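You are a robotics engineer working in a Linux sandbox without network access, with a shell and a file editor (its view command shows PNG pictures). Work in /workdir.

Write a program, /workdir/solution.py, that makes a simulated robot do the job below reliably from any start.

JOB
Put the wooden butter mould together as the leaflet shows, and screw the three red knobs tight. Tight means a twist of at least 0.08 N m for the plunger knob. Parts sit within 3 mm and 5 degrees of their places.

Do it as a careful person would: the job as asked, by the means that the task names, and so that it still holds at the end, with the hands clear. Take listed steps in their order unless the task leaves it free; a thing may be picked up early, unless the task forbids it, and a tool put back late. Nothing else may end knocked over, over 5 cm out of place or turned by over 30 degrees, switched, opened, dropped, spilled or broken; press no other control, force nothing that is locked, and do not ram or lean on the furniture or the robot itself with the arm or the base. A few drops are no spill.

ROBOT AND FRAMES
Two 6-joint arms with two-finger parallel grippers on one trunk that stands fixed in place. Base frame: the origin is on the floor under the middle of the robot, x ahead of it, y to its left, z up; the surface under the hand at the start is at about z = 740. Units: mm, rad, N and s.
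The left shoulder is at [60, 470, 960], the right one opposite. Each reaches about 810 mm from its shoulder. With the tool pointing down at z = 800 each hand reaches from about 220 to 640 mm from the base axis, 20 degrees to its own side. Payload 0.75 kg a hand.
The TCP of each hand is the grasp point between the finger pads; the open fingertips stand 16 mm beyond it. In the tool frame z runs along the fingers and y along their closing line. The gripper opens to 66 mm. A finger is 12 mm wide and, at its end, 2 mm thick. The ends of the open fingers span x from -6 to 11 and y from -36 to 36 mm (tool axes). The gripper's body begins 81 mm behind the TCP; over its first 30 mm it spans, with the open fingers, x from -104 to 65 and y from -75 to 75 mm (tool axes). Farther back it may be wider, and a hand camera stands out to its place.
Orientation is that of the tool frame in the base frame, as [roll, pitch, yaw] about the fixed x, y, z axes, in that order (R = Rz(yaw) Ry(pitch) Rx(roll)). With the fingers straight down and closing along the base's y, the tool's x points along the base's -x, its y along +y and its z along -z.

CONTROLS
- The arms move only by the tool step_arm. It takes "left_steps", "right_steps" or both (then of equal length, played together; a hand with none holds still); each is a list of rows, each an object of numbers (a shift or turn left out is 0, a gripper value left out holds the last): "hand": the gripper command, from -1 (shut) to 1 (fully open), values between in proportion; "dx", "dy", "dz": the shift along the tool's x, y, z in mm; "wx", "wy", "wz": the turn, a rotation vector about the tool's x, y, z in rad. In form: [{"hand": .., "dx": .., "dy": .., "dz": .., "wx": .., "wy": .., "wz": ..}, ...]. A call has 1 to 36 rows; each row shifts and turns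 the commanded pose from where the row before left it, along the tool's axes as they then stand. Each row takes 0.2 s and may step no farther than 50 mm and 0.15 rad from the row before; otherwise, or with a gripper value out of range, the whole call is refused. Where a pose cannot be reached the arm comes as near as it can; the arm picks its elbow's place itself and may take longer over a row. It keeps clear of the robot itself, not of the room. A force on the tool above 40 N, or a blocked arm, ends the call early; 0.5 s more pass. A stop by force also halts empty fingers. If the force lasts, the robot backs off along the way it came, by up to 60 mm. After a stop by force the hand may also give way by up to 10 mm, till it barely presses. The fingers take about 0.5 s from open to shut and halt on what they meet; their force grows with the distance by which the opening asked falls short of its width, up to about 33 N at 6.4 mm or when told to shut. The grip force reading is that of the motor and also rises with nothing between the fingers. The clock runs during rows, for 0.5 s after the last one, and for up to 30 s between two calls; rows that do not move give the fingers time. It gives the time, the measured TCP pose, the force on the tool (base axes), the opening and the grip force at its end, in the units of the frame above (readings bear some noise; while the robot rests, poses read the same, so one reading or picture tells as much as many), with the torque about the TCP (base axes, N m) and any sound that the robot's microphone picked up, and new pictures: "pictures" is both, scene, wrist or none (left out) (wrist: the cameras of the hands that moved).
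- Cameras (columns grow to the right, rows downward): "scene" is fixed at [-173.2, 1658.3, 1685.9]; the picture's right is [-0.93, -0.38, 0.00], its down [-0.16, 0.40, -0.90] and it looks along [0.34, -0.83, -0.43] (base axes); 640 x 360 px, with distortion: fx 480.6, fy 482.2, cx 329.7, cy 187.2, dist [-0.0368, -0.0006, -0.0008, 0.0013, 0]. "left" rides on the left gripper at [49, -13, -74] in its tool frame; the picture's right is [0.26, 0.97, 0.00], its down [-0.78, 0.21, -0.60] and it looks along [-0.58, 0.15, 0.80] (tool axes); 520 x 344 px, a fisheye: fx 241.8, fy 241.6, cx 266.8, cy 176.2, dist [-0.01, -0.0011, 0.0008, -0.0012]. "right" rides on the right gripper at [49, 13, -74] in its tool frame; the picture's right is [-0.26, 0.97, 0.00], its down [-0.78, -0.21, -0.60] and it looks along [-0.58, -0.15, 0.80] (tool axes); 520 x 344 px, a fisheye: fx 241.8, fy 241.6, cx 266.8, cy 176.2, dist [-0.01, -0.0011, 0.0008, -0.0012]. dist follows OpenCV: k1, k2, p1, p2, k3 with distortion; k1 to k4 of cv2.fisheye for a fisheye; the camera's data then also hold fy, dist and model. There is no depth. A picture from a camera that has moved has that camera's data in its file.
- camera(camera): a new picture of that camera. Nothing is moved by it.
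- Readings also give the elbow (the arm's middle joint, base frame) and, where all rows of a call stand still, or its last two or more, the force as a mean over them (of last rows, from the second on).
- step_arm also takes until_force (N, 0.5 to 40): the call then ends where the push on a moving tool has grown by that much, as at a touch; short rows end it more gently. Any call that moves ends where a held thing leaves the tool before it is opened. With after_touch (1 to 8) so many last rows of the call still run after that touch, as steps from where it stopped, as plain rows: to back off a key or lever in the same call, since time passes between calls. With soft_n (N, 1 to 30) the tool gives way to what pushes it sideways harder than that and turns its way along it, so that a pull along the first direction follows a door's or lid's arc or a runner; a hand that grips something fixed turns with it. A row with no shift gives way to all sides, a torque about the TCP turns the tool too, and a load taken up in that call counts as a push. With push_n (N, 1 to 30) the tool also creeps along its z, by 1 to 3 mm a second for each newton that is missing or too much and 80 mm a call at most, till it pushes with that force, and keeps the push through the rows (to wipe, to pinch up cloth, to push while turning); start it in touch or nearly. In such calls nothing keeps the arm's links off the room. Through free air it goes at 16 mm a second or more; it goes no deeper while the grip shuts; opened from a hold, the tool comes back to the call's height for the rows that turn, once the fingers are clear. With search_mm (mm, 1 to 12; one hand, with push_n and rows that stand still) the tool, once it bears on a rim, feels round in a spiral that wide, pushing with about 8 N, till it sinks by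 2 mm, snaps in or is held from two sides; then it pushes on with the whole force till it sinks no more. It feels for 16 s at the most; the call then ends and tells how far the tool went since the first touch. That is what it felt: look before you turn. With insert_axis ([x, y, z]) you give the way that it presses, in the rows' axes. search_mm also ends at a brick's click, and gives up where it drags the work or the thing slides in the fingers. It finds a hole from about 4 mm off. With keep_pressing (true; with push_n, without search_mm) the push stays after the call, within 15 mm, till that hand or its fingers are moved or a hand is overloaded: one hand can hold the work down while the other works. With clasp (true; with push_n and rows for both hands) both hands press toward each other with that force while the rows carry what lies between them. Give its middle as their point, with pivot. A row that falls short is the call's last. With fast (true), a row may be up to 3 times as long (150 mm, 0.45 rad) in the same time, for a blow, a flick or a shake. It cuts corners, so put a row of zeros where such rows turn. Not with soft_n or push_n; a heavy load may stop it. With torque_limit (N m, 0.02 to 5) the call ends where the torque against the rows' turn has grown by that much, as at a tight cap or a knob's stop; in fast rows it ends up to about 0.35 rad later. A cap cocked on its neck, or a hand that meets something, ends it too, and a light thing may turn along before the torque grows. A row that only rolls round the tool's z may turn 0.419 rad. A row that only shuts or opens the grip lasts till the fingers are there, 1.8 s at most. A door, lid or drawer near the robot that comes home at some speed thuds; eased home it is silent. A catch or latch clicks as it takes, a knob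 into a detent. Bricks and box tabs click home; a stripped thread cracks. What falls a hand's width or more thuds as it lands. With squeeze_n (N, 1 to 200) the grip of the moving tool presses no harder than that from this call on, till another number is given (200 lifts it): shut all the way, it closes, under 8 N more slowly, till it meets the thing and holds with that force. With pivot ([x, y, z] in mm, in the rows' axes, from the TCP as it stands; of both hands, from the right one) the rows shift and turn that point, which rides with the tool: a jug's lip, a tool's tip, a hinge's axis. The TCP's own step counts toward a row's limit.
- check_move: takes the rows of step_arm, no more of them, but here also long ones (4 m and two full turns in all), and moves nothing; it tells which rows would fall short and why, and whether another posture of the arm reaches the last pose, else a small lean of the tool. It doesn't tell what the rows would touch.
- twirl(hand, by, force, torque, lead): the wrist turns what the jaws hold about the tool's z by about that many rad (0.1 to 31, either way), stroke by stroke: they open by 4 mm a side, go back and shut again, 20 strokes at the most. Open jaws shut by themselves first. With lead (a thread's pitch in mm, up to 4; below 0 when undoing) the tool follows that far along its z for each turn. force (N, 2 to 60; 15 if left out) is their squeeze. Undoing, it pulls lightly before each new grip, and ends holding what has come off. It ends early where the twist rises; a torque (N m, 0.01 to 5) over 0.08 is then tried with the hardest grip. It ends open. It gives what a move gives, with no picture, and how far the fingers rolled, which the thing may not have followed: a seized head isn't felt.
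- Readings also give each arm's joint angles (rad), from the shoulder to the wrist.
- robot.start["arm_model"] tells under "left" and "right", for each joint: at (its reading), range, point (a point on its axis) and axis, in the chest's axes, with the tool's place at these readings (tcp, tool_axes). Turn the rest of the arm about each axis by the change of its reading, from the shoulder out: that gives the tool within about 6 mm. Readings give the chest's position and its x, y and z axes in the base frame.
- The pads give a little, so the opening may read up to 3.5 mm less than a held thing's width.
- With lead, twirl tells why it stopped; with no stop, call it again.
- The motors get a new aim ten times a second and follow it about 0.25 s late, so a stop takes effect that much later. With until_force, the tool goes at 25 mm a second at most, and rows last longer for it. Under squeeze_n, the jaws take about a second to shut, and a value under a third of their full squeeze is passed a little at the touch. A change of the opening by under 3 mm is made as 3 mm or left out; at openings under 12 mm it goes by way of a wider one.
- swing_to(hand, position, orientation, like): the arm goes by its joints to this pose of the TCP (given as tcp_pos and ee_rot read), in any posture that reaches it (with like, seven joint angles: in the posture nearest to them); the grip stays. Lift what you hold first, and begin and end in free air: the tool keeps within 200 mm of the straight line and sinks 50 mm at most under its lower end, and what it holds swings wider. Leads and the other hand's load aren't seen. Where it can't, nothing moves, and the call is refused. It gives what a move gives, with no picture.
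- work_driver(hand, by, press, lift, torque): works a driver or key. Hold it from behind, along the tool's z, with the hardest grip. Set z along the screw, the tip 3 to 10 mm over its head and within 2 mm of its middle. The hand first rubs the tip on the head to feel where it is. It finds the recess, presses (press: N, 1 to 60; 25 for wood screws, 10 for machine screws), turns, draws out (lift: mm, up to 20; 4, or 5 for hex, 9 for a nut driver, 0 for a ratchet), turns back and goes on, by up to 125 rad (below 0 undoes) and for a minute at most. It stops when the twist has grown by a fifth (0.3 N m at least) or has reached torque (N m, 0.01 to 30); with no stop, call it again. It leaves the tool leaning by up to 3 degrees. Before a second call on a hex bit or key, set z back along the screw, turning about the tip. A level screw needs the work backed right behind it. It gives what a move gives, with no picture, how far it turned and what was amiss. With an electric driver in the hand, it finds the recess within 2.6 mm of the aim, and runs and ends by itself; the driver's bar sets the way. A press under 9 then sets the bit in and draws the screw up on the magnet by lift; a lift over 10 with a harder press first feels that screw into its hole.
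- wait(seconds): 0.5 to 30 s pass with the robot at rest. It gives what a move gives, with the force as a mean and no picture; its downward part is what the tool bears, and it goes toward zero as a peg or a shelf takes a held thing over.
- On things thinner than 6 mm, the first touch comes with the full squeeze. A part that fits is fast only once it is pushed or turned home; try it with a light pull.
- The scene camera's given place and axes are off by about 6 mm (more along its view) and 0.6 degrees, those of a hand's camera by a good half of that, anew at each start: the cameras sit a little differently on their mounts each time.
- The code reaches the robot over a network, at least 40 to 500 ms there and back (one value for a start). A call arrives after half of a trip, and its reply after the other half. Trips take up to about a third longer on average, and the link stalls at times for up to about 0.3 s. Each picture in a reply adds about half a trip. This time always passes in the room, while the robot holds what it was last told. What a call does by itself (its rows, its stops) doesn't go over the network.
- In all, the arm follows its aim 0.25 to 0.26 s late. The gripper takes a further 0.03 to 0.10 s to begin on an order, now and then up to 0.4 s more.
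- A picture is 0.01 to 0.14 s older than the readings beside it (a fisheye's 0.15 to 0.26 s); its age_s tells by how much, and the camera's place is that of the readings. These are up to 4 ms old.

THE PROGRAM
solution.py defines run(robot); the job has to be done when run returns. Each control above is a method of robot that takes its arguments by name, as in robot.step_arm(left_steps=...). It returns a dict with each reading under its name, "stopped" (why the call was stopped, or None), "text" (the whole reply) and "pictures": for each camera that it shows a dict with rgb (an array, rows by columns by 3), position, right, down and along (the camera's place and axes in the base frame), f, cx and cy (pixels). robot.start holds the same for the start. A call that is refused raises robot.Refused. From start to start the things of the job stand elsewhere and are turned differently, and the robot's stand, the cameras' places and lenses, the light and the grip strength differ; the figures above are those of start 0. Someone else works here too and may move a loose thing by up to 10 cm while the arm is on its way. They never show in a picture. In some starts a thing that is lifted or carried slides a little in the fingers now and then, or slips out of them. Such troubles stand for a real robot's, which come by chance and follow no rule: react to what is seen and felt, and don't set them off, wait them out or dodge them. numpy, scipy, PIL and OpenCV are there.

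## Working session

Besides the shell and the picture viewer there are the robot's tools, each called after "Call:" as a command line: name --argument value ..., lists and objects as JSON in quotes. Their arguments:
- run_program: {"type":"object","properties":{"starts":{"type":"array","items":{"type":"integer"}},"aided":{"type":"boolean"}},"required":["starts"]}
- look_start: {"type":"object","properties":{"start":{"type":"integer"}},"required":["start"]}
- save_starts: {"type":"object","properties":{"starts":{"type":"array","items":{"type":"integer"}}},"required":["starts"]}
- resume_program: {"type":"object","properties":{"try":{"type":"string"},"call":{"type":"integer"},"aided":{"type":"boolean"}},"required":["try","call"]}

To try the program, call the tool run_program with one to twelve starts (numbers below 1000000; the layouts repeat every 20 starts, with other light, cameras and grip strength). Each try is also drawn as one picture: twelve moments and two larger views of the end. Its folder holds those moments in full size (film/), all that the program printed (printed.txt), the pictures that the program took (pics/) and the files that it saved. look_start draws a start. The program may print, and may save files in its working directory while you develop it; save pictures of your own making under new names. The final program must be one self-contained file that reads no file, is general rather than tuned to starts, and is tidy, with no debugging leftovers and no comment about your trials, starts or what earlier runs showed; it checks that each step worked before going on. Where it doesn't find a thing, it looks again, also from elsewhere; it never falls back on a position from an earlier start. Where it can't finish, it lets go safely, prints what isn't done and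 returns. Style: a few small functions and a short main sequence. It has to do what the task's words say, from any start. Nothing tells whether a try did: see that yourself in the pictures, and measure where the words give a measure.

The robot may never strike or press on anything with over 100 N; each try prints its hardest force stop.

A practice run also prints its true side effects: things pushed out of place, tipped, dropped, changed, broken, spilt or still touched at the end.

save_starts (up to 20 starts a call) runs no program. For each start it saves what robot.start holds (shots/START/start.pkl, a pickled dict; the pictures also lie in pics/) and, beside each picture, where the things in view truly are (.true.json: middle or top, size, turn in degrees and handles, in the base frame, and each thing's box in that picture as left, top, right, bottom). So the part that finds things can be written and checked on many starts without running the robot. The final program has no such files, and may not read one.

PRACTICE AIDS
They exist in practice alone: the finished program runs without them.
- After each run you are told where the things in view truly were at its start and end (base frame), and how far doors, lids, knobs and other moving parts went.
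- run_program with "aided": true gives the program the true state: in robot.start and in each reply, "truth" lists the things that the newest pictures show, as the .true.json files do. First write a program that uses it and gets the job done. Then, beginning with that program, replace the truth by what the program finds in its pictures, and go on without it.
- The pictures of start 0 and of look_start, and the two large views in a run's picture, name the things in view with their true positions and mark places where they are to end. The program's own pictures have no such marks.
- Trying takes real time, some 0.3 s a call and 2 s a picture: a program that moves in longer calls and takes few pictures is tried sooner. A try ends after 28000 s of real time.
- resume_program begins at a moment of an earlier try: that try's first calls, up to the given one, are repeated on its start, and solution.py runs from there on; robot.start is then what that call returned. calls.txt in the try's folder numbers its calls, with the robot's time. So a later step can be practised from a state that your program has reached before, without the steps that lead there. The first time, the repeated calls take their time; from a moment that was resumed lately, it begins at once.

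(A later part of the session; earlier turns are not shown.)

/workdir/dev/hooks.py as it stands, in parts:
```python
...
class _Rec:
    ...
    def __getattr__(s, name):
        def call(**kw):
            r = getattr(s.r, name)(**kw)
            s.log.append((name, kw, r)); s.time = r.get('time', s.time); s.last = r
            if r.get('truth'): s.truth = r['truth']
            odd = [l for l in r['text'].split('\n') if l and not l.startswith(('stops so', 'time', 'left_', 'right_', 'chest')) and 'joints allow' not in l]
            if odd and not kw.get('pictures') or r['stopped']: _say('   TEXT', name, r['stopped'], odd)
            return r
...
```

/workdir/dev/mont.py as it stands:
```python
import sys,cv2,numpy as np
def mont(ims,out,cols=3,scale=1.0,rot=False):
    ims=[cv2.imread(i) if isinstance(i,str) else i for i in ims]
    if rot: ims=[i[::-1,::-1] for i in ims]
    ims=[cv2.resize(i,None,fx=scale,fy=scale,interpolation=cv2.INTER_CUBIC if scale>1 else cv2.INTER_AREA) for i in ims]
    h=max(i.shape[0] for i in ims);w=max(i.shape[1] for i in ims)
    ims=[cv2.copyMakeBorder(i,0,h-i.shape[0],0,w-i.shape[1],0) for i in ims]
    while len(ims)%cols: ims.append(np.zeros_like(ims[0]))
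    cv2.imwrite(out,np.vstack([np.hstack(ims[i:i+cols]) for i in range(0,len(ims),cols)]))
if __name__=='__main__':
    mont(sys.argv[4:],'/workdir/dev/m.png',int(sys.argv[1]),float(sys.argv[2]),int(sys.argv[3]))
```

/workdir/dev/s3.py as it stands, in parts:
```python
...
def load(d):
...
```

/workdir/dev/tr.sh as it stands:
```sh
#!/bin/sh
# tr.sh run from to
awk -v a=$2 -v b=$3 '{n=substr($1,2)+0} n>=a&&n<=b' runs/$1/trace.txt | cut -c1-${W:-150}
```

Call:
run_program --starts '[902,905,906,908,24,29,30,31,32,37,67,23]' --aided true

```text
start 902: the program ran to its end; ended at 2716 s after 2048 calls; force stops 0; side effects: none; picture: runs/028_start902/film.png
truly, at the start (base frame, mm): mould base middle [509.0, 20.0, 751.0], turned 179.0 degrees; mould side middle [481.0, 299.0, 776.0], turned -84.0 degrees; mould side middle [522.0, 303.0, 776.0], turned -84.0 degrees; mould divider middle [364.0, -269.0, 772.0], turned -104.0 degrees; mould divider middle [406.0, -280.0, 772.0], turned -104.0 degrees; mould end middle [449.0, -291.0, 788.0], turned -104.0 degrees; mould end middle [492.0, -302.0, 788.0], turned -104.0 degrees; butter plunger middle [697.0, 281.0, 785.0], turned -21.0 degrees; butter plunger middle [300.0, 218.0, 785.0], turned -53.0 degrees; butter plunger middle [412.0, -137.0, 785.0], turned -68.0 degrees; mould yoke middle [684.0, -328.0, 746.0], turned 86.0 degrees; plunger knob middle [295.0, -361.0, 753.0], turned 101.0 degrees; plunger knob middle [647.0, -142.0, 753.0], turned -31.0 degrees; plunger knob middle [575.0, -386.0, 753.0], turned 171.0 degrees; short draining rack middle [428.0, -286.0, 750.0], turned -104.0 degrees; long draining rack middle [502.0, 301.0, 750.0], turned -84.0 degrees
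truly, at the end (base frame, mm): mould base middle [333.0, -17.0, 751.0], turned 179.0 degrees; mould side middle [334.0, 14.0, 784.0], turned -1.0 degrees; mould side middle [331.0, -48.0, 784.0], turned 178.0 degrees; mould divider middle [363.0, -18.0, 787.0], turned -92.0 degrees; mould divider middle [302.0, -16.0, 787.0], turned -92.0 degrees; mould end middle [426.0, -19.0, 803.0], turned -92.0 degrees; mould end middle [240.0, -14.0, 803.0], turned -92.0 degrees; butter plunger middle [332.0, -17.0, 808.0], turned -92.0 degrees; butter plunger middle [394.0, -19.0, 808.0], turned -5.0 degrees; butter plunger middle [271.0, -14.0, 808.0], turned -91.0 degrees; mould yoke middle [333.0, -16.0, 832.0], turned -2.0 degrees; plunger knob middle [394.0, -19.0, 855.0], turned 178.0 degrees; plunger knob middle [647.0, -142.0, 753.0], turned -31.0 degrees; plunger knob middle [262.0, -146.0, 753.0], turned -20.0 degrees; short draining rack middle [427.0, -285.0, 750.0], turned -104.0 degrees; long draining rack middle [500.0, 301.0, 750.0], turned -83.0 degrees

start 905: the program ran to its end; ended at 4213 s after 2451 calls; force stops 0; side effects: none; picture: runs/028_start905/film.png
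truly, at the start (base frame, mm): mould base middle [446.0, 96.0, 751.0], turned 170.0 degrees; mould side middle [544.0, 376.0, 776.0], turned -91.0 degrees; mould side middle [586.0, 375.0, 776.0], turned -91.0 degrees; mould divider middle [435.0, -189.0, 772.0], turned -66.0 degrees; mould divider middle [475.0, -171.0, 772.0], turned -66.0 degrees; mould end middle [515.0, -153.0, 788.0], turned -66.0 degrees; mould end middle [555.0, -135.0, 788.0], turned -66.0 degrees; butter plunger middle [708.0, 459.0, 785.0], turned -14.0 degrees; butter plunger middle [351.0, 325.0, 785.0], turned 66.0 degrees; butter plunger middle [441.0, 241.0, 785.0], turned 79.0 degrees; mould yoke middle [655.0, -109.0, 746.0], turned -84.0 degrees; plunger knob middle [519.0, -332.0, 753.0], turned 67.0 degrees; plunger knob middle [582.0, -378.0, 753.0], turned 177.0 degrees; plunger knob middle [450.0, -293.0, 753.0], turned 106.0 degrees; short draining rack middle [495.0, -162.0, 750.0], turned -66.0 degrees
truly, at the end (base frame, mm): mould base middle [330.0, -13.0, 751.0], turned 179.0 degrees; mould side middle [329.0, -44.0, 784.0], turned -1.0 degrees; mould side middle [331.0, 18.0, 784.0], turned -1.0 degrees; mould divider middle [361.0, -14.0, 787.0], turned -92.0 degrees; mould divider middle [300.0, -13.0, 787.0], turned -91.0 degrees; mould end middle [424.0, -15.0, 803.0], turned 89.0 degrees; mould end middle [238.0, -11.0, 803.0], turned -91.0 degrees; butter plunger middle [330.0, -13.0, 808.0], turned -92.0 degrees; butter plunger middle [392.0, -14.0, 808.0], turned 86.0 degrees; butter plunger middle [269.0, -11.0, 808.0], turned 89.0 degrees; mould yoke middle [331.0, -12.0, 832.0], turned 179.0 degrees; plunger knob middle [392.0, -14.0, 855.0], turned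 31.0 degrees; plunger knob middle [262.0, -145.0, 753.0], turned -104.0 degrees; plunger knob middle [790.0, -238.0, 756.0], turned 138.0 degrees; long draining rack middle [565.0, 375.0, 750.0], turned -91.0 degrees

start 906: the program ran to its end; ended at 2294 s after 1575 calls; force stops 0; side effects: none; picture: runs/028_start906/film.png
truly, at the start (base frame, mm): mould base middle [464.0, -67.0, 751.0], turned 8.0 degrees; mould side middle [392.0, 277.0, 776.0], turned -88.0 degrees; mould side middle [434.0, 279.0, 776.0], turned -88.0 degrees; mould divider middle [315.0, -267.0, 772.0], turned -78.0 degrees; mould divider middle [358.0, -258.0, 772.0], turned -78.0 degrees; mould end middle [402.0, -249.0, 788.0], turned -78.0 degrees; mould end middle [445.0, -240.0, 788.0], turned -78.0 degrees; butter plunger middle [611.0, 184.0, 785.0], turned 123.0 degrees; butter plunger middle [598.0, 496.0, 785.0], turned -150.0 degrees; butter plunger middle [507.0, 120.0, 785.0], turned -130.0 degrees; mould yoke middle [654.0, -75.0, 746.0], turned 91.0 degrees; plunger knob middle [394.0, -475.0, 753.0], turned 177.0 degrees; plunger knob middle [573.0, -255.0, 753.0], turned -59.0 degrees; plunger knob middle [618.0, -387.0, 753.0], turned 56.0 degrees; short draining rack middle [380.0, -253.0, 750.0], turned -78.0 degrees; long draining rack middle [413.0, 278.0, 750.0], turned -88.0 degrees
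truly, at the end (base frame, mm): mould base middle [340.0, -29.0, 751.0], turned 7.0 degrees; mould side middle [344.0, -60.0, 784.0], turned 7.0 degrees; mould side middle [337.0, 2.0, 784.0], turned 7.0 degrees; mould divider middle [309.0, -32.0, 787.0], turned -83.0 degrees; mould divider middle [371.0, -25.0, 787.0], turned -83.0 degrees; mould end middle [248.0, -40.0, 803.0], turned -83.0 degrees; mould end middle [433.0, -17.0, 803.0], turned -83.0 degrees; butter plunger middle [340.0, -28.0, 808.0], turned -173.0 degrees; butter plunger middle [279.0, -36.0, 808.0], turned -173.0 degrees; butter plunger middle [401.0, -21.0, 808.0], turned -83.0 degrees; mould yoke middle [341.0, -28.0, 832.0], turned 7.0 degrees; plunger knob middle [424.0, -426.0, 756.0], turned 156.0 degrees; plunger knob middle [525.0, -245.0, 753.0], turned -145.0 degrees; plunger knob middle [618.0, -387.0, 753.0], turned 56.0 degrees; long draining rack middle [411.0, 278.0, 750.0], turned -88.0 degrees; short draining rack middle [381.0, -254.0, 750.0], turned -79.0 degrees

start 908: the program ran to its end; ended at 1402 s after 918 calls; force stops 0; side effects: none; picture: runs/028_start908/film.png
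truly, at the start (base frame, mm): mould base middle [406.0, 96.0, 751.0], turned 88.0 degrees; mould side middle [442.0, 445.0, 776.0], turned -87.0 degrees; mould side middle [484.0, 447.0, 776.0], turned -87.0 degrees; mould divider middle [479.0, -181.0, 772.0], turned -100.0 degrees; mould divider middle [523.0, -189.0, 772.0], turned -100.0 degrees; mould end middle [566.0, -196.0, 788.0], turned -100.0 degrees; mould end middle [610.0, -204.0, 788.0], turned -100.0 degrees; butter plunger middle [697.0, 384.0, 785.0], turned -13.0 degrees; butter plunger middle [280.0, 176.0, 785.0], turned -8.0 degrees; butter plunger middle [625.0, 272.0, 785.0], turned 68.0 degrees; mould yoke middle [521.0, 53.0, 746.0], turned -89.0 degrees; plunger knob middle [392.0, -112.0, 753.0], turned -27.0 degrees; plunger knob middle [553.0, -406.0, 753.0], turned -151.0 degrees; plunger knob middle [605.0, 10.0, 753.0], turned -40.0 degrees; short draining rack middle [544.0, -192.0, 750.0], turned -100.0 degrees
truly, at the end (base frame, mm):

start 24: the program ran to its end; ended at 1243 s after 834 calls; force stops 0; side effects: none; picture: runs/028_start24/film.png
truly, at the start (base frame, mm): mould base middle [404.0, 17.0, 751.0], turned -15.0 degrees; mould side middle [450.0, 398.0, 776.0], turned -90.0 degrees; mould side middle [492.0, 398.0, 776.0], turned -90.0 degrees; mould divider middle [329.0, -217.0, 772.0], turned -86.0 degrees; mould divider middle [373.0, -214.0, 772.0], turned -86.0 degrees; mould end middle [417.0, -211.0, 788.0], turned -86.0 degrees; mould end middle [461.0, -208.0, 788.0], turned -86.0 degrees; butter plunger middle [595.0, 565.0, 785.0], turned -72.0 degrees; butter plunger middle [645.0, -24.0, 785.0], turned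 -17.0 degrees; butter plunger middle [760.0, 430.0, 785.0], turned 135.0 degrees; mould yoke middle [480.0, 205.0, 746.0], turned 10.0 degrees; plunger knob middle [552.0, -355.0, 753.0], turned -15.0 degrees; plunger knob middle [656.0, -321.0, 753.0], turned 113.0 degrees; plunger knob middle [565.0, -162.0, 753.0], turned 39.0 degrees; short draining rack middle [395.0, -213.0, 750.0], turned -86.0 degrees
truly, at the end (base frame, mm): mould base middle [355.0, -23.0, 751.0], turned -16.0 degrees; mould side middle [364.0, 7.0, 784.0], turned -16.0 degrees; mould side middle [347.0, -52.0, 784.0], turned -16.0 degrees; mould divider middle [386.0, -31.0, 787.0], turned -106.0 degrees; mould divider middle [326.0, -14.0, 787.0], turned -106.0 degrees; mould end middle [445.0, -48.0, 804.0], turned -106.0 degrees; mould end middle [266.0, 3.0, 804.0], turned -106.0 degrees; butter plunger middle [414.0, -40.0, 808.0], turned -106.0 degrees; butter plunger middle [645.0, -24.0, 785.0], turned -17.0 degrees; butter plunger middle [296.0, -5.0, 808.0], turned 74.0 degrees; mould yoke middle [480.0, 205.0, 746.0], turned 10.0 degrees; plunger knob middle [552.0, -355.0, 753.0], turned -15.0 degrees; plunger knob middle [656.0, -321.0, 753.0], turned 113.0 degrees; plunger knob middle [565.0, -162.0, 753.0], turned 39.0 degrees; long draining rack middle [471.0, 398.0, 750.0], turned -90.0 degrees; short draining rack middle [395.0, -213.0, 750.0], turned -86.0 degrees

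start 29: the program ran to its end; ended at 1835 s after 1299 calls; force stops 0; side effects: none; picture: runs/028_start29/film.png
truly, at the start (base frame, mm): mould base middle [509.0, 35.0, 751.0], turned -88.0 degrees; mould side middle [455.0, 352.0, 776.0], turned -67.0 degrees; mould side middle [494.0, 368.0, 776.0], turned -67.0 degrees; mould divider middle [458.0, -192.0, 772.0], turned -96.0 degrees; mould divider middle [501.0, -197.0, 772.0], turned -96.0 degrees; mould end middle [545.0, -201.0, 788.0], turned -96.0 degrees; mould end middle [589.0, -206.0, 788.0], turned -96.0 degrees; butter plunger middle [701.0, 430.0, 785.0], turned -50.0 degrees; butter plunger middle [647.0, 236.0, 785.0], turned -114.0 degrees; butter plunger middle [346.0, 48.0, 785.0], turned -9.0 degrees; mould yoke middle [638.0, 64.0, 746.0], turned -101.0 degrees; plunger knob middle [331.0, -344.0, 753.0], turned 175.0 degrees; plunger knob middle [510.0, -358.0, 753.0], turned 82.0 degrees; plunger knob middle [663.0, -151.0, 753.0], turned 87.0 degrees; short draining rack middle [523.0, -199.0, 750.0], turned -96.0 degrees; long draining rack middle [474.0, 360.0, 750.0], turned -67.0 degrees
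truly, at the end (base frame, mm): mould base middle [302.0, -6.0, 751.0], turned -88.0 degrees; mould side middle [271.0, -7.0, 784.0], turned -88.0 degrees; mould side middle [333.0, -6.0, 784.0], turned -88.0 degrees; mould divider middle [301.0, 25.0, 788.0], turned -179.0 degrees; mould divider middle [303.0, -38.0, 788.0], turned -179.0 degrees; mould end middle [299.0, 87.0, 803.0], turned -179.0 degrees; mould end middle [305.0, -99.0, 803.0], turned 1.0 degrees; butter plunger middle [302.0, -6.0, 808.0], turned -92.0 degrees; butter plunger middle [300.0, 56.0, 808.0], turned 2.0 degrees; mould yoke middle [301.0, -6.0, 832.0], turned -88.0 degrees; plunger knob middle [300.0, 56.0, 855.0], turned -128.0 degrees; plunger knob middle [303.0, -68.0, 855.0], turned 130.0 degrees; plunger knob middle [302.0, -6.0, 855.0], turned 126.0 degrees; long draining rack middle [474.0, 360.0, 750.0], turned -67.0 degrees; short draining rack middle [523.0, -199.0, 750.0], turned -96.0 degrees

start 30: the program ran to its end; ended at 1879 s after 1205 calls; force stops 0; side effects: none; picture: runs/028_start30/film.png
truly, at the start (base frame, mm): mould base middle [445.0, -33.0, 751.0], turned 94.0 degrees; mould side middle [501.0, 281.0, 776.0], turned -94.0 degrees; mould side middle [543.0, 278.0, 776.0], turned -94.0 degrees; mould divider middle [462.0, -322.0, 772.0], turned -102.0 degrees; mould divider middle [505.0, -331.0, 772.0], turned -102.0 degrees; mould end middle [548.0, -340.0, 788.0], turned -102.0 degrees; mould end middle [591.0, -350.0, 788.0], turned -102.0 degrees; butter plunger middle [685.0, 105.0, 785.0], turned -72.0 degrees; butter plunger middle [377.0, 200.0, 785.0], turned -142.0 degrees; butter plunger middle [731.0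, 375.0, 785.0], turned -111.0 degrees; mould yoke middle [596.0, -88.0, 746.0], turned 70.0 degrees; plunger knob middle [420.0, -501.0, 753.0], turned -85.0 degrees; plunger knob middle [395.0, -288.0, 753.0], turned 96.0 degrees; plunger knob middle [734.0, -384.0, 753.0], turned 88.0 degrees; short draining rack middle [527.0, -336.0, 750.0], turned -102.0 degrees; long draining rack middle [522.0, 280.0, 750.0], turned -94.0 degrees
truly, at the end (base frame, mm): mould base middle [311.0, -31.0, 751.0], turned 93.0 degrees; mould side middle [280.0, -32.0, 784.0], turned -87.0 degrees; mould side middle [343.0, -28.0, 784.0], turned -87.0 degrees; mould divider middle [309.0, 1.0, 788.0], turned -177.0 degrees; mould divider middle [313.0, -61.0, 788.0], turned -177.0 degrees; mould end middle [306.0, 63.0, 803.0], turned -177.0 degrees; mould end middle [317.0, -123.0, 803.0], turned -177.0 degrees; butter plunger middle [311.0, -30.0, 808.0], turned -90.0 degrees; butter plunger middle [307.0, 33.0, 808.0], turned -178.0 degrees; butter plunger middle [315.0, -92.0, 808.0], turned -177.0 degrees; mould yoke middle [311.0, -30.0, 832.0], turned 93.0 degrees; plunger knob middle [307.0, 33.0, 855.0], turned -19.0 degrees; plunger knob middle [315.0, -92.0, 855.0], turned 171.0 degrees; plunger knob middle [311.0, -30.0, 855.0], turned 126.0 degrees; short draining rack middle [527.0, -336.0, 750.0], turned -102.0 degrees; long draining rack middle [522.0, 280.0, 750.0], turned -94.0 degrees

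start 31: the program ran to its end; ended at 1689 s after 1192 calls; force stops 0; side effects: none; picture: runs/028_start31/film.png
truly, at the start (base frame, mm): mould base middle [399.0, -85.0, 751.0], turned -170.0 degrees; mould side middle [459.0, 260.0, 776.0], turned -90.0 degrees; mould side middle [501.0, 260.0, 776.0], turned -90.0 degrees; mould divider middle [484.0, -271.0, 772.0], turned -91.0 degrees; mould divider middle [528.0, -272.0, 772.0], turned -91.0 degrees; mould end middle [572.0, -273.0, 788.0], turned -91.0 degrees; mould end middle [616.0, -273.0, 788.0], turned -91.0 degrees; butter plunger middle [283.0, 70.0, 785.0], turned 1.0 degrees; butter plunger middle [612.0, 135.0, 785.0], turned -123.0 degrees; butter plunger middle [652.0, 303.0, 785.0], turned -55.0 degrees; mould yoke middle [602.0, -41.0, 746.0], turned -82.0 degrees; plunger knob middle [573.0, -408.0, 753.0], turned 166.0 degrees; plunger knob middle [369.0, -397.0, 753.0], turned -154.0 degrees; plunger knob middle [674.0, -293.0, 753.0], turned 128.0 degrees; short draining rack middle [550.0, -272.0, 750.0], turned -91.0 degrees; long draining rack middle [480.0, 260.0, 750.0], turned -90.0 degrees
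truly, at the end (base frame, mm): mould base middle [342.0, -35.0, 751.0], turned -175.0 degrees; mould side middle [340.0, -3.0, 784.0], turned 5.0 degrees; mould side middle [345.0, -66.0, 784.0], turned -175.0 degrees; mould divider middle [374.0, -32.0, 787.0], turned -85.0 degrees; mould divider middle [311.0, -38.0, 788.0], turned -86.0 degrees; mould end middle [435.0, -27.0, 803.0], turned 95.0 degrees; mould end middle [250.0, -43.0, 803.0], turned -85.0 degrees; butter plunger middle [405.0, -29.0, 808.0], turned -86.0 degrees; butter plunger middle [343.0, -35.0, 808.0], turned -178.0 degrees; butter plunger middle [281.0, -40.0, 808.0], turned 94.0 degrees; mould yoke middle [342.0, -34.0, 832.0], turned 5.0 degrees; plunger knob middle [281.0, -40.0, 855.0], turned -136.0 degrees; plunger knob middle [343.0, -35.0, 855.0], turned -144.0 degrees; long draining rack middle [480.0, 260.0, 750.0], turned -90.0 degrees; short draining rack middle [549.0, -272.0, 750.0], turned -91.0 degrees

start 32: the program ran to its end; ended at 1924 s after 1269 calls; force stops 0; side effects: none; picture: runs/028_start32/film.png
truly, at the start (base frame, mm): mould base middle [514.0, 85.0, 751.0], turned -91.0 degrees; mould side middle [349.0, 298.0, 776.0], turned -95.0 degrees; mould side middle [390.0, 295.0, 776.0], turned -95.0 degrees; mould divider middle [472.0, -183.0, 772.0], turned -89.0 degrees; mould divider middle [516.0, -182.0, 772.0], turned -89.0 degrees; mould end middle [560.0, -181.0, 788.0], turned -89.0 degrees; mould end middle [604.0, -180.0, 788.0], turned -89.0 degrees; butter plunger middle [756.0, 421.0, 785.0], turned 6.0 degrees; butter plunger middle [641.0, 323.0, 785.0], turned 23.0 degrees; butter plunger middle [356.0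, 72.0, 785.0], turned 39.0 degrees; mould yoke middle [655.0, 97.0, 746.0], turned -77.0 degrees; plunger knob middle [311.0, -274.0, 753.0], turned -69.0 degrees; plunger knob middle [569.0, -332.0, 753.0], turned -125.0 degrees; plunger knob middle [287.0, -85.0, 753.0], turned -111.0 degrees; short draining rack middle [538.0, -181.0, 750.0], turned -89.0 degrees; long draining rack middle [369.0, 297.0, 750.0], turned -95.0 degrees
truly, at the end (base frame, mm): mould base middle [301.0, -27.0, 751.0], turned -96.0 degrees; mould side middle [332.0, -30.0, 784.0], turned -96.0 degrees; mould side middle [270.0, -23.0, 784.0], turned -96.0 degrees; mould divider middle [298.0, -58.0, 787.0], turned 174.0 degrees; mould divider middle [304.0, 5.0, 788.0], turned 174.0 degrees; mould end middle [292.0, -119.0, 803.0], turned -6.0 degrees; mould end middle [310.0, 66.0, 803.0], turned -6.0 degrees; butter plunger middle [301.0, -26.0, 808.0], turned -9.0 degrees; butter plunger middle [308.0, 36.0, 808.0], turned -96.0 degrees; mould yoke middle [301.0, -26.0, 832.0], turned -96.0 degrees; plunger knob middle [308.0, 36.0, 855.0], turned -60.0 degrees; plunger knob middle [301.0, -26.0, 855.0], turned -94.0 degrees; plunger knob middle [295.0, -88.0, 855.0], turned -105.0 degrees; long draining rack middle [369.0, 297.0, 750.0], turned -95.0 degrees

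start 37: the program ran to its end; ended at 1930 s after 1373 calls; force stops 0; side effects: none; picture: runs/028_start37/film.png
truly, at the start (base frame, mm): mould base middle [390.0, 47.0, 751.0], turned -85.0 degrees; mould side middle [414.0, 401.0, 776.0], turned -118.0 degrees; mould side middle [451.0, 381.0, 776.0], turned -118.0 degrees; mould divider middle [410.0, -217.0, 772.0], turned -101.0 degrees; mould divider middle [453.0, -226.0, 772.0], turned -101.0 degrees; mould end middle [496.0, -234.0, 788.0], turned -101.0 degrees; mould end middle [540.0, -242.0, 788.0], turned -101.0 degrees; butter plunger middle [603.0, 279.0, 785.0], turned 167.0 degrees; butter plunger middle [687.0, 417.0, 785.0], turned 48.0 degrees; butter plunger middle [568.0, 205.0, 785.0], turned 175.0 degrees; mould yoke middle [593.0, 40.0, 746.0], turned 49.0 degrees; plunger knob middle [642.0, -348.0, 753.0], turned 111.0 degrees; plunger knob middle [638.0, -153.0, 753.0], turned 79.0 degrees; plunger knob middle [520.0, -366.0, 753.0], turned -153.0 degrees; short draining rack middle [475.0, -230.0, 750.0], turned -101.0 degrees; long draining rack middle [433.0, 391.0, 750.0], turned -118.0 degrees
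truly, at the end (base frame, mm): mould base middle [292.0, -19.0, 751.0], turned -85.0 degrees; mould side middle [323.0, -17.0, 784.0], turned 95.0 degrees; mould side middle [260.0, -23.0, 784.0], turned 95.0 degrees; mould divider middle [294.0, -51.0, 788.0], turned -175.0 degrees; mould divider middle [289.0, 11.0, 787.0], turned -175.0 degrees; mould end middle [300.0, -113.0, 803.0], turned -175.0 degrees; mould end middle [283.0, 73.0, 803.0], turned -175.0 degrees; butter plunger middle [286.0, 42.0, 808.0], turned 94.0 degrees; butter plunger middle [292.0, -20.0, 808.0], turned 2.0 degrees; butter plunger middle [297.0, -82.0, 808.0], turned 95.0 degrees; mould yoke middle [292.0, -20.0, 832.0], turned -85.0 degrees; plunger knob middle [286.0, 42.0, 855.0], turned 175.0 degrees; plunger knob middle [292.0, -20.0, 855.0], turned 99.0 degrees; plunger knob middle [297.0, -82.0, 855.0], turned -160.0 degrees; long draining rack middle [433.0, 391.0, 750.0], turned -118.0 degrees; short draining rack middle [475.0, -230.0, 750.0], turned -101.0 degrees

start 67: the program ran to its end; ended at 1921 s after 1320 calls; force stops 0; side effects: none; picture: runs/028_start67/film.png
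truly, at the start (base frame, mm): mould base middle [396.0, 61.0, 751.0], turned -91.0 degrees; mould side middle [413.0, 386.0, 776.0], turned -89.0 degrees; mould side middle [455.0, 387.0, 776.0], turned -89.0 degrees; mould divider middle [428.0, -168.0, 772.0], turned -101.0 degrees; mould divider middle [472.0, -176.0, 772.0], turned -101.0 degrees; mould end middle [515.0, -184.0, 788.0], turned -101.0 degrees; mould end middle [558.0, -192.0, 788.0], turned -101.0 degrees; butter plunger middle [733.0, 487.0, 785.0], turned 16.0 degrees; butter plunger middle [533.0, 354.0, 785.0], turned -90.0 degrees; butter plunger middle [607.0, 423.0, 785.0], turned -44.0 degrees; mould yoke middle [564.0, 178.0, 746.0], turned -79.0 degrees; plunger knob middle [663.0, -277.0, 753.0], turned -9.0 degrees; plunger knob middle [532.0, -302.0, 753.0], turned -96.0 degrees; plunger knob middle [367.0, -211.0, 753.0], turned 3.0 degrees; short draining rack middle [493.0, -180.0, 750.0], turned -101.0 degrees; long draining rack middle [434.0, 386.0, 750.0], turned -89.0 degrees
truly, at the end (base frame, mm): mould base middle [273.0, -11.0, 751.0], turned -93.0 degrees; mould side middle [241.0, -8.0, 784.0], turned -93.0 degrees; mould side middle [304.0, -12.0, 784.0], turned -93.0 degrees; mould divider middle [274.0, 21.0, 788.0], turned 177.0 degrees; mould divider middle [271.0, -41.0, 787.0], turned 177.0 degrees; mould end middle [278.0, 83.0, 803.0], turned -3.0 degrees; mould end middle [267.0, -103.0, 803.0], turned 177.0 degrees; butter plunger middle [273.0, -10.0, 808.0], turned -97.0 degrees; butter plunger middle [276.0, 52.0, 808.0], turned 177.0 degrees; butter plunger middle [269.0, -72.0, 808.0], turned -95.0 degrees; mould yoke middle [272.0, -10.0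, 832.0], turned -93.0 degrees; plunger knob middle [273.0, -10.0, 855.0], turned 49.0 degrees; plunger knob middle [269.0, -72.0, 855.0], turned -109.0 degrees; plunger knob middle [276.0, 52.0, 855.0], turned 61.0 degrees; long draining rack middle [434.0, 386.0, 750.0], turned -88.0 degrees; short draining rack middle [493.0, -180.0, 750.0], turned -101.0 degrees

start 23: the program ran to its end; ended at 1978 s after 1428 calls; force stops 0; side effects: none; picture: runs/028_start23/film.png
truly, at the start (base frame, mm): mould base middle [465.0, 175.0, 751.0], turned 29.0 degrees; mould side middle [481.0, 504.0, 776.0], turned -90.0 degrees; mould side middle [523.0, 504.0, 776.0], turned -90.0 degrees; mould divider middle [477.0, -98.0, 772.0], turned -76.0 degrees; mould divider middle [520.0, -87.0, 772.0], turned -76.0 degrees; mould end middle [562.0, -77.0, 788.0], turned -76.0 degrees; mould end middle [605.0, -66.0, 788.0], turned -76.0 degrees; butter plunger middle [751.0, 548.0, 785.0], turned 29.0 degrees; butter plunger middle [631.0, 593.0, 785.0], turned -83.0 degrees; butter plunger middle [286.0, 385.0, 785.0], turned 136.0 degrees; mould yoke middle [670.0, 292.0, 746.0], turned -87.0 degrees; plunger knob middle [466.0, -262.0, 753.0], turned -127.0 degrees; plunger knob middle [621.0, -265.0, 753.0], turned -59.0 degrees; plunger knob middle [698.0, 120.0, 753.0], turned 101.0 degrees; long draining rack middle [502.0, 504.0, 750.0], turned -90.0 degrees; toy gear middle [510.0, -883.0, 752.0], turned 46.0 degrees
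truly, at the end (base frame, mm): mould base middle [303.0, -36.0, 751.0], turned 69.0 degrees; mould side middle [332.0, -47.0, 784.0], turned 68.0 degrees; mould side middle [274.0, -24.0, 784.0], turned 68.0 degrees; mould divider middle [292.0, -65.0, 787.0], turned 158.0 degrees; mould divider middle [315.0, -6.0, 788.0], turned 158.0 degrees; mould end middle [269.0, -122.0, 803.0], turned -22.0 degrees; mould end middle [337.0, 51.0, 803.0], turned 158.0 degrees; butter plunger middle [303.0, -35.0, 808.0], turned -23.0 degrees; butter plunger middle [325.0, 22.0, 808.0], turned 159.0 degrees; butter plunger middle [280.0, -94.0, 808.0], turned 69.0 degrees; mould yoke middle [303.0, -35.0, 832.0], turned -112.0 degrees; plunger knob middle [280.0, -94.0, 855.0], turned -105.0 degrees; plunger knob middle [325.0, 22.0, 855.0], turned -8.0 degrees; plunger knob middle [303.0, -35.0, 855.0], turned -28.0 degrees; long draining rack middle [502.0, 504.0, 750.0], turned -90.0 degrees
```

```bash
cd /workdir; cat > dev/ov.sh <<'E'
#!/bin/bash
# ov.sh run starts... : short overview
r=$1; shift
for k in "$@"; do echo "== $k"; grep -E 'PRINT|Traceback|Error|tight False' runs/${r}_start$k/trace.txt | grep -v 'FORCED' | sed -E 's/ t[0-9]+\] PRINT/]/; s/Trying again: //; s/\(stopped in row [0-9]+ \(.* hand\)//; s/; the commanded.*//; s/Not done.*//' | cut -c1-110 | head -${N:-25} | tr '\n' ' '; echo; done
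E
chmod +x dev/ov.sh; dev/ov.sh 028 902 905 906 908 24 29 30 31 32 37 67 23
```

```text
== 902
[1630] the knob does not go in. [1826] the knob does not go in. [2013] the knob does not go in. [2044] Stopped, as DEV LIMIT.  
== 905
[2036] the knob does not go in. [2219] the knob does not go in. [2412] the knob does not go in. [2447] Stopped, as DEV LIMIT.  
== 906
[160] the left arm stopped : the held thing left the tool [1202] the knob is not where it was. [1227] the knob is not where it was. [1252] the knob is not where it was. [1277] the knob is not where it was. [1302] the knob is not where it was. [1327] the knob is not where it was. [1352] the knob is not where it was. [1377] the knob is not where it was. [1402] the knob is not where it was. [1427] the knob is not where it was. [1452] the knob is not where it was. [1477] the knob is not where it was. [1502] the knob is not where it was. [1527] the knob is not where it was. [1568] Stopped, as a step failed too often.  
== 908
[142] the plunger is not where it was. [379] the left arm stopped : the held thing left the tool [785] the right arm stopped : the held thing left the tool [914] Stopped, as no hand can bring the end to its place.  
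== 24
[555] the plunger does not go in. [830] Stopped, as the plunger cannot be found.  
== 29
[495] the plunger is not where it was. [1295] The mould is together and its knobs are tight. 
== 30
[623] the yoke is not where it was. [1201] The mould is together and its knobs are tight. 
== 31
[490] the plunger is not seen in the fingers. [767] the knob is not where it was. [1188] The mould is together and its knobs are tight. 
== 32
[588] the plunger is not where it was. [1265] The mould is together and its knobs are tight. 
== 37
[289] the mould is not where it was. [1158] the knob is not where it was. [1369] The mould is together and its knobs are tight. 
== 67
[472] the plunger is not where it was. [770] the yoke does not go in. [1316] The mould is together and its knobs are tight. 
== 23
[817] the left arm stopped : the held thing left the tool [1424] The mould is together and its knobs are tight. 
```

```bash
cd /workdir; dev/tr.sh 028_start24 440 830 | grep -v '       l ' | grep -vE ' m |look' | cut -c1-170 | head -60; python3 - <<'E'
import pickle
L=pickle.load(open('/workdir/runs/028_start24/log.pkl','rb'))
last=None
for i in range(440,830):
    if L[i][1].get('pictures'):
        s=[(*map(round,t['centre']),round(t['yaw']),t['tilt']) for t in L[i][2]['truth'] if 'butter' in t['name']]
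        if s!=last and i<760: print(i,s)
        last=s
E
```

```text
[440 t571]    TEXT step_arm None ['head pan, tilt: [0.295, 0.777]']
[441 t572]    TEXT step_arm None ['head pan, tilt: [0.295, 0.777]']
[442 t573]    TEXT step_arm None ['head pan, tilt: [0.295, 0.777]']
[443 t574]    TEXT step_arm None ['head pan, tilt: [0.295, 0.777]']
[444 t574]    TEXT step_arm None ['head pan, tilt: [0.295, 0.777]']
[445 t575]    TEXT step_arm None ['head pan, tilt: [0.295, 0.777]']
[446 t576]    TEXT step_arm None ['head pan, tilt: [0.295, 0.777]']
[447 t577]    TEXT step_arm None ['head pan, tilt: [0.295, 0.777]']
[448 t578]    TEXT step_arm None ['head pan, tilt: [0.295, 0.777]']
[449 t579]    TEXT step_arm None ['head pan, tilt: [0.295, 0.777]']
[450 t580]    TEXT step_arm None ['head pan, tilt: [0.295, 0.777]']
[451 t580]    TEXT step_arm None ['head pan, tilt: [0.295, 0.777]']
[452 t581]    TEXT step_arm None ['head pan, tilt: [0.295, 0.777]']
[453 t582]    TEXT step_arm None ['head pan, tilt: [0.295, 0.777]']
[454 t583]    TEXT step_arm None ['head pan, tilt: [0.295, 0.777]']
[454 t583]   eased 0.5 in 16 Fz 10.5 [-0.86 -0.33  0.46  0.06  0.4  -0.1 ]
[454 t583] release plunger
[455 t584]    TEXT step_arm None ['head pan, tilt: [0.295, 0.777]']
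[456 t586]    TEXT step_arm None ['head pan, tilt: [0.295, 0.777]']
[457 t587]    TEXT step_arm None ['head pan, tilt: [0.295, 0.777]']
[458 t588] advance plunger
[458 t588]   sits plunger True [ 1.17  0.56  0.12 -0.07 -0.69 89.73] [-1.45 -0.32  0.12 -0.24  0.58 -0.28]
[458 t588] advance plunger
[458 t588] take ('plunger', 'left', array([762.39, 422.02, 740.  ]), 'tilt', 35, 'goal', array([590., 420., 740.]))
[459 t594]    TEXT step_arm None ['head pan, tilt: [0.295, 0.777]']
[460 t596]    TEXT step_arm None ['head pan, tilt: [0.295, 0.777]']
[461 t597]    TEXT swing_to None ['head pan, tilt: [0.295, 0.777]']
[462 t601]    TEXT step_arm None ['head pan, tilt: [0.295, 0.777]']
[463 t602]    TEXT swing_to None ['head pan, tilt: [0.295, 0.777]']
[464 t604]    TEXT step_arm None ['head pan, tilt: [0.295, 0.777]']
[466 t606]    TEXT step_arm None ['head pan, tilt: [0.295, 0.777]']
[467 t606]    TEXT step_arm None ['head pan, tilt: [0.295, 0.777]']
[468 t607]    TEXT step_arm None ['head pan, tilt: [0.295, 0.777]']
[469 t608]    TEXT step_arm None ['head pan, tilt: [0.295, 0.777]']
[470 t609]    TEXT step_arm None ['head pan, tilt: [0.295, 0.777]']
[471 t610]    TEXT step_arm None ['head pan, tilt: [0.295, 0.777]']
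[472 t611]    TEXT step_arm None ['head pan, tilt: [0.295, 0.777]']
[473 t611]    TEXT step_arm None ['head pan, tilt: [0.295, 0.777]']
[474 t612]    TEXT step_arm None ['head pan, tilt: [0.295, 0.777]']
[475 t613]    TEXT step_arm None ['head pan, tilt: [0.295, 0.777]']
[476 t614]    TEXT step_arm None ['head pan, tilt: [0.295, 0.777]']
[477 t615]    TEXT step_arm None ['head pan, tilt: [0.295, 0.777]']
[478 t616]    TEXT step_arm None ['head pan, tilt: [0.295, 0.777]']
[478 t616]   eased -0.8 in 13 Fz 1.7 [-0.28 -0.17 -1.19  0.27  0.82  0.11]
[479 t617]    TEXT step_arm None ['head pan, tilt: [0.295, 0.777]']
[479 t617]   took 14.5 [-0.9   0.   -0.83  0.   -0.82 -0.  ]
[480 t620]    TEXT step_arm None ['head pan, tilt: [0.295, 0.777]']
[481 t620]    TEXT swing_to None ['head pan, tilt: [0.295, 0.777]']
[482 t623]    TEXT step_arm None ['head pan, tilt: [0.295, 0.777]']
[483 t624]    TEXT swing_to None ['head pan, tilt: [0.295, 0.777]']
[484 t626]    TEXT step_arm None ['head pan, tilt: [0.295, 0.777]']
[486 t628]    TEXT step_arm None ['head pan, tilt: [0.295, 0.777]']
[487 t629]    TEXT step_arm None ['head pan, tilt: [0.295, 0.777]']
[488 t630]    TEXT step_arm None ['head pan, tilt: [0.295, 0.777]']
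[489 t631]    TEXT step_arm None ['head pan, tilt: [0.295, 0.777]']
[489 t631]   BLOCKED 3.2 in 4 Fz 6.0 [ 0.68  0.82  3.21 -0.16 -0.24  0.01]
[489 t631] release plunger
[490 t632]    TEXT step_arm None ['head pan, tilt: [0.295, 0.777]']
[491 t634]    TEXT step_arm None ['head pan, tilt: [0.295, 0.777]']
[492 t635]    TEXT step_arm None ['head pan, tilt: [0.295, 0.777]']
458 [(414, -40, 808, -106, 0), (645, -24, 785, -17, 0), (760, 430, 785, 135, 0)]
485 [(414, -40, 808, -106, 0), (645, -24, 785, -17, 0), (586, 426, 798, 90, 1)]
498 [(414, -40, 808, -106, 0), (645, -24, 785, -17, 0), (589, 427, 785, 91, 0)]
516 [(414, -40, 808, -106, 0), (645, -24, 785, -17, 0), (304, -6, 857, 72, 0)]
523 [(414, -40, 808, -106, 0), (645, -24, 785, -17, 0), (306, -14, 858, 75, 3)]
530 [(414, -40, 808, -106, 0), (645, -24, 785, -17, 0), (307, -15, 858, 78, 4)]
537 [(414, -40, 808, -106, 0), (645, -24, 785, -17, 0), (308, -16, 858, 82, 5)]
547 [(414, -40, 808, -106, 0), (645, -24, 785, -17, 0), (309, -15, 869, 79, 8)]
565 [(414, -40, 808, -106, 0), (645, -24, 785, -17, 0), (296, -5, 808, 74, 0)]
```

```bash
cd /workdir; sed -i "s/'left_', 'right_', 'chest'))/'left_', 'right_', 'chest', 'head'))/" dev/hooks.py; grep -lc 'head pan' runs/02[678]*/trace.txt; sed -i '/TEXT [a-z_]* None \[.head pan[^'"'"']*.\]$/d' runs/02[78]*/trace.txt; dev/tr.sh 028_start24 510 830 | grep -vE ' m (side|divider|end|base)|look' | cut -c1-150 | head -75
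```

```text
runs/028_start24/trace.txt
[510 t656]   took 14.7 [-1.04 -0.   -1.44  0.    0.22  0.  ]
[516 t667]      m plunger False [ 0.43  0.97 34.42] [ 0. -0. -0. -0.  0.  0.]
[516 t667]      m plunger True [0.56 0.95 9.51] [ 9.26  3.92  5.79 -4.76  3.44  1.31]
[517 t669]        l [ 4.31  0.79 73.65  2.85  0.56  0.07] Fz 21.6 lead [ -2.  22.  -0. -15. -10.   4.]
[517 t669]   BLOCKED 73.7 in 1 Fz 21.6 [ 4.31  0.79 73.65  2.85  0.56  0.07]
[523 t675]      m plunger True [0.57 0.79 6.95] [ 0.77  0.83  1.35 -0.68  0.07 -0.29]
[524 t677]        l [ 4.43 -2.58 73.19  0.2  -0.31  0.06] Fz 11.9 lead [-3. 11.  3.  2.  8. -2.]
[524 t677]   BLOCKED 73.2 in 1 Fz 11.9 [ 4.43 -2.58 73.19  0.2  -0.31  0.06]
[530 t684]      m plunger True [0.5  0.77 7.07] [ 0.2   0.93 -1.2  -0.77 -0.47  0.1 ]
[531 t686]        l [ 5.41 -2.5  74.05  0.02 -0.69 -0.32] Fz 15.2 lead [-3.  2. 13.  3.  2. -4.]
[531 t686]   BLOCKED 74.1 in 1 Fz 15.2 [ 5.41 -2.5  74.05  0.02 -0.69 -0.32]
[537 t692]      m plunger False [0.45 0.75 5.9 ] [-0.  0. -0. -0. -0. -0.]
[537 t692]      m plunger True [ 0.61  0.98 24.04] [-8.97 -1.51 23.2   2.4  -6.67 -6.66]
[538 t695]        l [ 1.25  0.91 52.19 -3.72 -1.23  0.07] Fz 7.0 lead [-1.  8.  3.  3. -1. -2.]
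[539 t696]        l [-0.42  1.67 51.2  -2.72 -2.45  0.08] Fz 7.1 lead [-3.  9.  3.  6. -5. -8.]
[540 t697]        l [-0.94  0.59 50.83 -2.94 -2.13  0.4 ] Fz 7.7 lead [ 3. 10.  5. -5. -8.  3.]
[541 t698]        l [-2.07 -0.15 51.06 -3.31 -1.44  0.61] Fz 13.0 lead [  5.  13.   5.  -1. -10.   4.]
[541 t698]   BLOCKED 51.1 in 4 Fz 13.0 [-2.07 -0.15 51.06 -3.31 -1.44  0.61]
[547 t704]      m plunger False [ 0.47  0.95 32.82] [-0. -0.  0.  0. -0.  0.]
[547 t704]      m plunger True [0.64 0.97 6.72] [-16.11  -3.36   0.5    2.83 -10.75  -4.23]
[548 t707]        l [ 0.93  3.36 53.52 -4.91 -2.06  0.77] Fz -0.8 lead [-3. -8. -4.  1. -1. -0.]
[549 t708]        l [ 1.19  2.73 51.69 -4.74 -2.51  0.34] Fz 2.9 lead [-6. -5. -4. -1. -6. -2.]
[550 t709]        l [ 1.44  1.27 50.94 -4.92 -2.77  0.46] Fz 4.8 lead [-7. -1. -6. -6. -3. -4.]
[551 t710]        l [ 1.07  0.76 50.93 -5.01 -2.71  0.59] Fz 4.9 lead [ -7.   3.  -6. -10.  -2.  -7.]
[552 t711]        l [ 1.02 -0.29 50.98 -5.12 -2.7   0.88] Fz 6.2 lead [ -7.   6.  -2. -12.  -0.  -7.]
[553 t712]        l [ 0.08 -0.45 51.05 -5.17 -2.51  0.78] Fz 4.4 lead [ -8.  10.  -2. -10.   3.   2.]
[554 t713]        l [-0.37  0.29 50.03 -5.   -2.37  0.49] Fz 9.1 lead [-9. 15. -2. -7.  3.  5.]
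[555 t714]        l [ 0.01 -0.51 49.96 -5.17 -2.43  0.39] Fz 14.3 lead [-9. 22. -2. -6.  5. -2.]
[555 t714]   BLOCKED 50.0 in 8 Fz 14.3 [ 0.01 -0.51 49.96 -5.17 -2.43  0.39]
[555 t714] PRINT Trying again: the plunger does not go in.
[555 t714] release plunger
[558 t718] locate base
[581 t755] identify base
[581 t755]      m plunger True [0.65 0.6  1.1 ] [-0.68  0.76  0.   -0.   -0.    0.21]
[581 t755]      m plunger True [0.67 0.6  0.18] [ 0.07  0.3   0.    0.   -0.    0.01]
[581 t755]      m plunger True [0.66 0.6  0.4 ] [ 0.04 -0.15  0.   -0.    0.    0.01]
[581 t755]   identified True
[581 t755]   located base [352.23 -27.58 740.    -0.     0.   -16.45]
[581 t755] locate plunger
[600 t790] identify plunger
[600 t790]      m plunger False [0.39 0.46 0.14] [ 0.  0.  0. -0.  0. -0.]
[600 t790]      m plunger False [0.24 0.44 1.73] [ 0.  0.  0. -0. -0. -0.]
[600 t790]      m plunger False [0.47 0.41 3.42] [ 0.  0.  0. -0.  0. -0.]
[600 t790]      m plunger False [0.47 0.54 2.27] [ 0.  0.  0. -0.  0.  0.]
[600 t790]      m plunger False [0.41 0.69 3.12] [-0.  0.  0.  0. -0.  0.]
[600 t790]      m plunger False [0.39 0.69 7.19] [-0. -0. -0. -0.  0.  0.]
[600 t790]      m plunger False [0.4  0.7  2.53] [ 0.  0.  0.  0. -0.  0.]
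[600 t790]      m plunger True [ 0.52  0.63 37.72] [  9.25  -1.24 -13.01  14.14  13.67  -1.63]
[600 t790]      m plunger False [0.32 0.43 9.5 ] [-0.  0.  0. -0.  0. -0.]
[600 t790]      m plunger False [0.4  0.74 6.56] [ 0. -0. -0.  0.  0.  0.]
[600 t790]      m plunger False [ 0.43  0.43 10.94] [-0.  0. -0. -0.  0. -0.]
[600 t790]      m plunger False [0.38 0.2  7.85] [ 0.  0. -0. -0.  0.  0.]
[600 t790]      m plunger False [0.38 0.38 7.25] [-0.  0.  0.  0. -0.  0.]
[600 t790]      m plunger False [ 0.37  0.28 10.09] [ 0.  0.  0. -0.  0. -0.]
[600 t790]      m plunger False [0.39 0.32 3.24] [ 0. -0.  0.  0. -0. -0.]
[600 t790]      m plunger False [0.33 0.41 2.61] [-0. -0. -0.  0.  0. -0.]
[600 t790]      m plunger False [0.29 0.44 4.78] [ 0. -0.  0.  0. -0.  0.]
[600 t790]      m plunger False [0.35 0.46 4.08] [ 0.  0.  0. -0.  0. -0.]
[600 t790]      m plunger False [0.32 0.68 2.94] [ 0.  0. -0. -0.  0. -0.]
[600 t790]      m plunger False [0.47 0.51 1.25] [ 0.  0.  0.  0. -0. -0.]
[600 t790]      m plunger False [0.33 0.46 1.87] [-0.  0. -0. -0.  0.  0.]
[600 t790]      m plunger False [0.27 0.66 1.58] [ 0.  0. -0.  0. -0. -0.]
[600 t790]      m plunger False [0.49 0.63 2.75] [-0.  0. -0.  0.  0.  0.]
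[600 t790]      m plunger False [0.31 0.7  0.62] [-0. -0.  0.  0. -0. -0.]
[600 t790]      m plunger False [0.3  0.9  2.61] [-0.  0.  0.  0.  0.  0.]
[600 t790]      m plunger False [0.33 0.57 0.17] [ 0. -0.  0.  0.  0. -0.]
[600 t790]      m plunger False [0.37 0.86 1.04] [ 0. -0.  0.  0. -0. -0.]
[600 t790]      m plunger False [0.3  0.86 7.2 ] [ 0.  0. -0.  0.  0.  0.]
[600 t790]      m plunger False [0.36 0.71 1.5 ] [ 0. -0. -0. -0.  0. -0.]
[600 t790]   identified False
[706 t957] identify plunger
[706 t957]      m plunger False [0.46 0.63 4.85] [ 0.  0.  0. -0. -0. -0.]
[706 t957]      m plunger False [0.44 0.98 4.02] [-0.  0.  0. -0. -0. -0.]
[706 t957]      m plunger False [0.47 0.64 1.27] [ 0. -0.  0. -0.  0.  0.]
[706 t957]      m plunger True [0.64 0.93 5.17] [ -2.86 -24.18  -0.     0.98  -0.33  13.94]
```

```bash
cd /workdir; ls runs/028_start24/ov_05[1-8]*; python3 dev/mont.py 2 0.62 0 runs/028_start24/ov_05{16,23,65}.jpg $(ls runs/028_start24/ov_057* | head -1)
```

```text
runs/028_start24/ov_0516.jpg
runs/028_start24/ov_0523.jpg
runs/028_start24/ov_0530.jpg
runs/028_start24/ov_0537.jpg
runs/028_start24/ov_0547.jpg
runs/028_start24/ov_0565.jpg
runs/028_start24/ov_0575.jpg
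runs/028_start24/ov_0581.jpg
runs/028_start24/ov_0588.jpg
```

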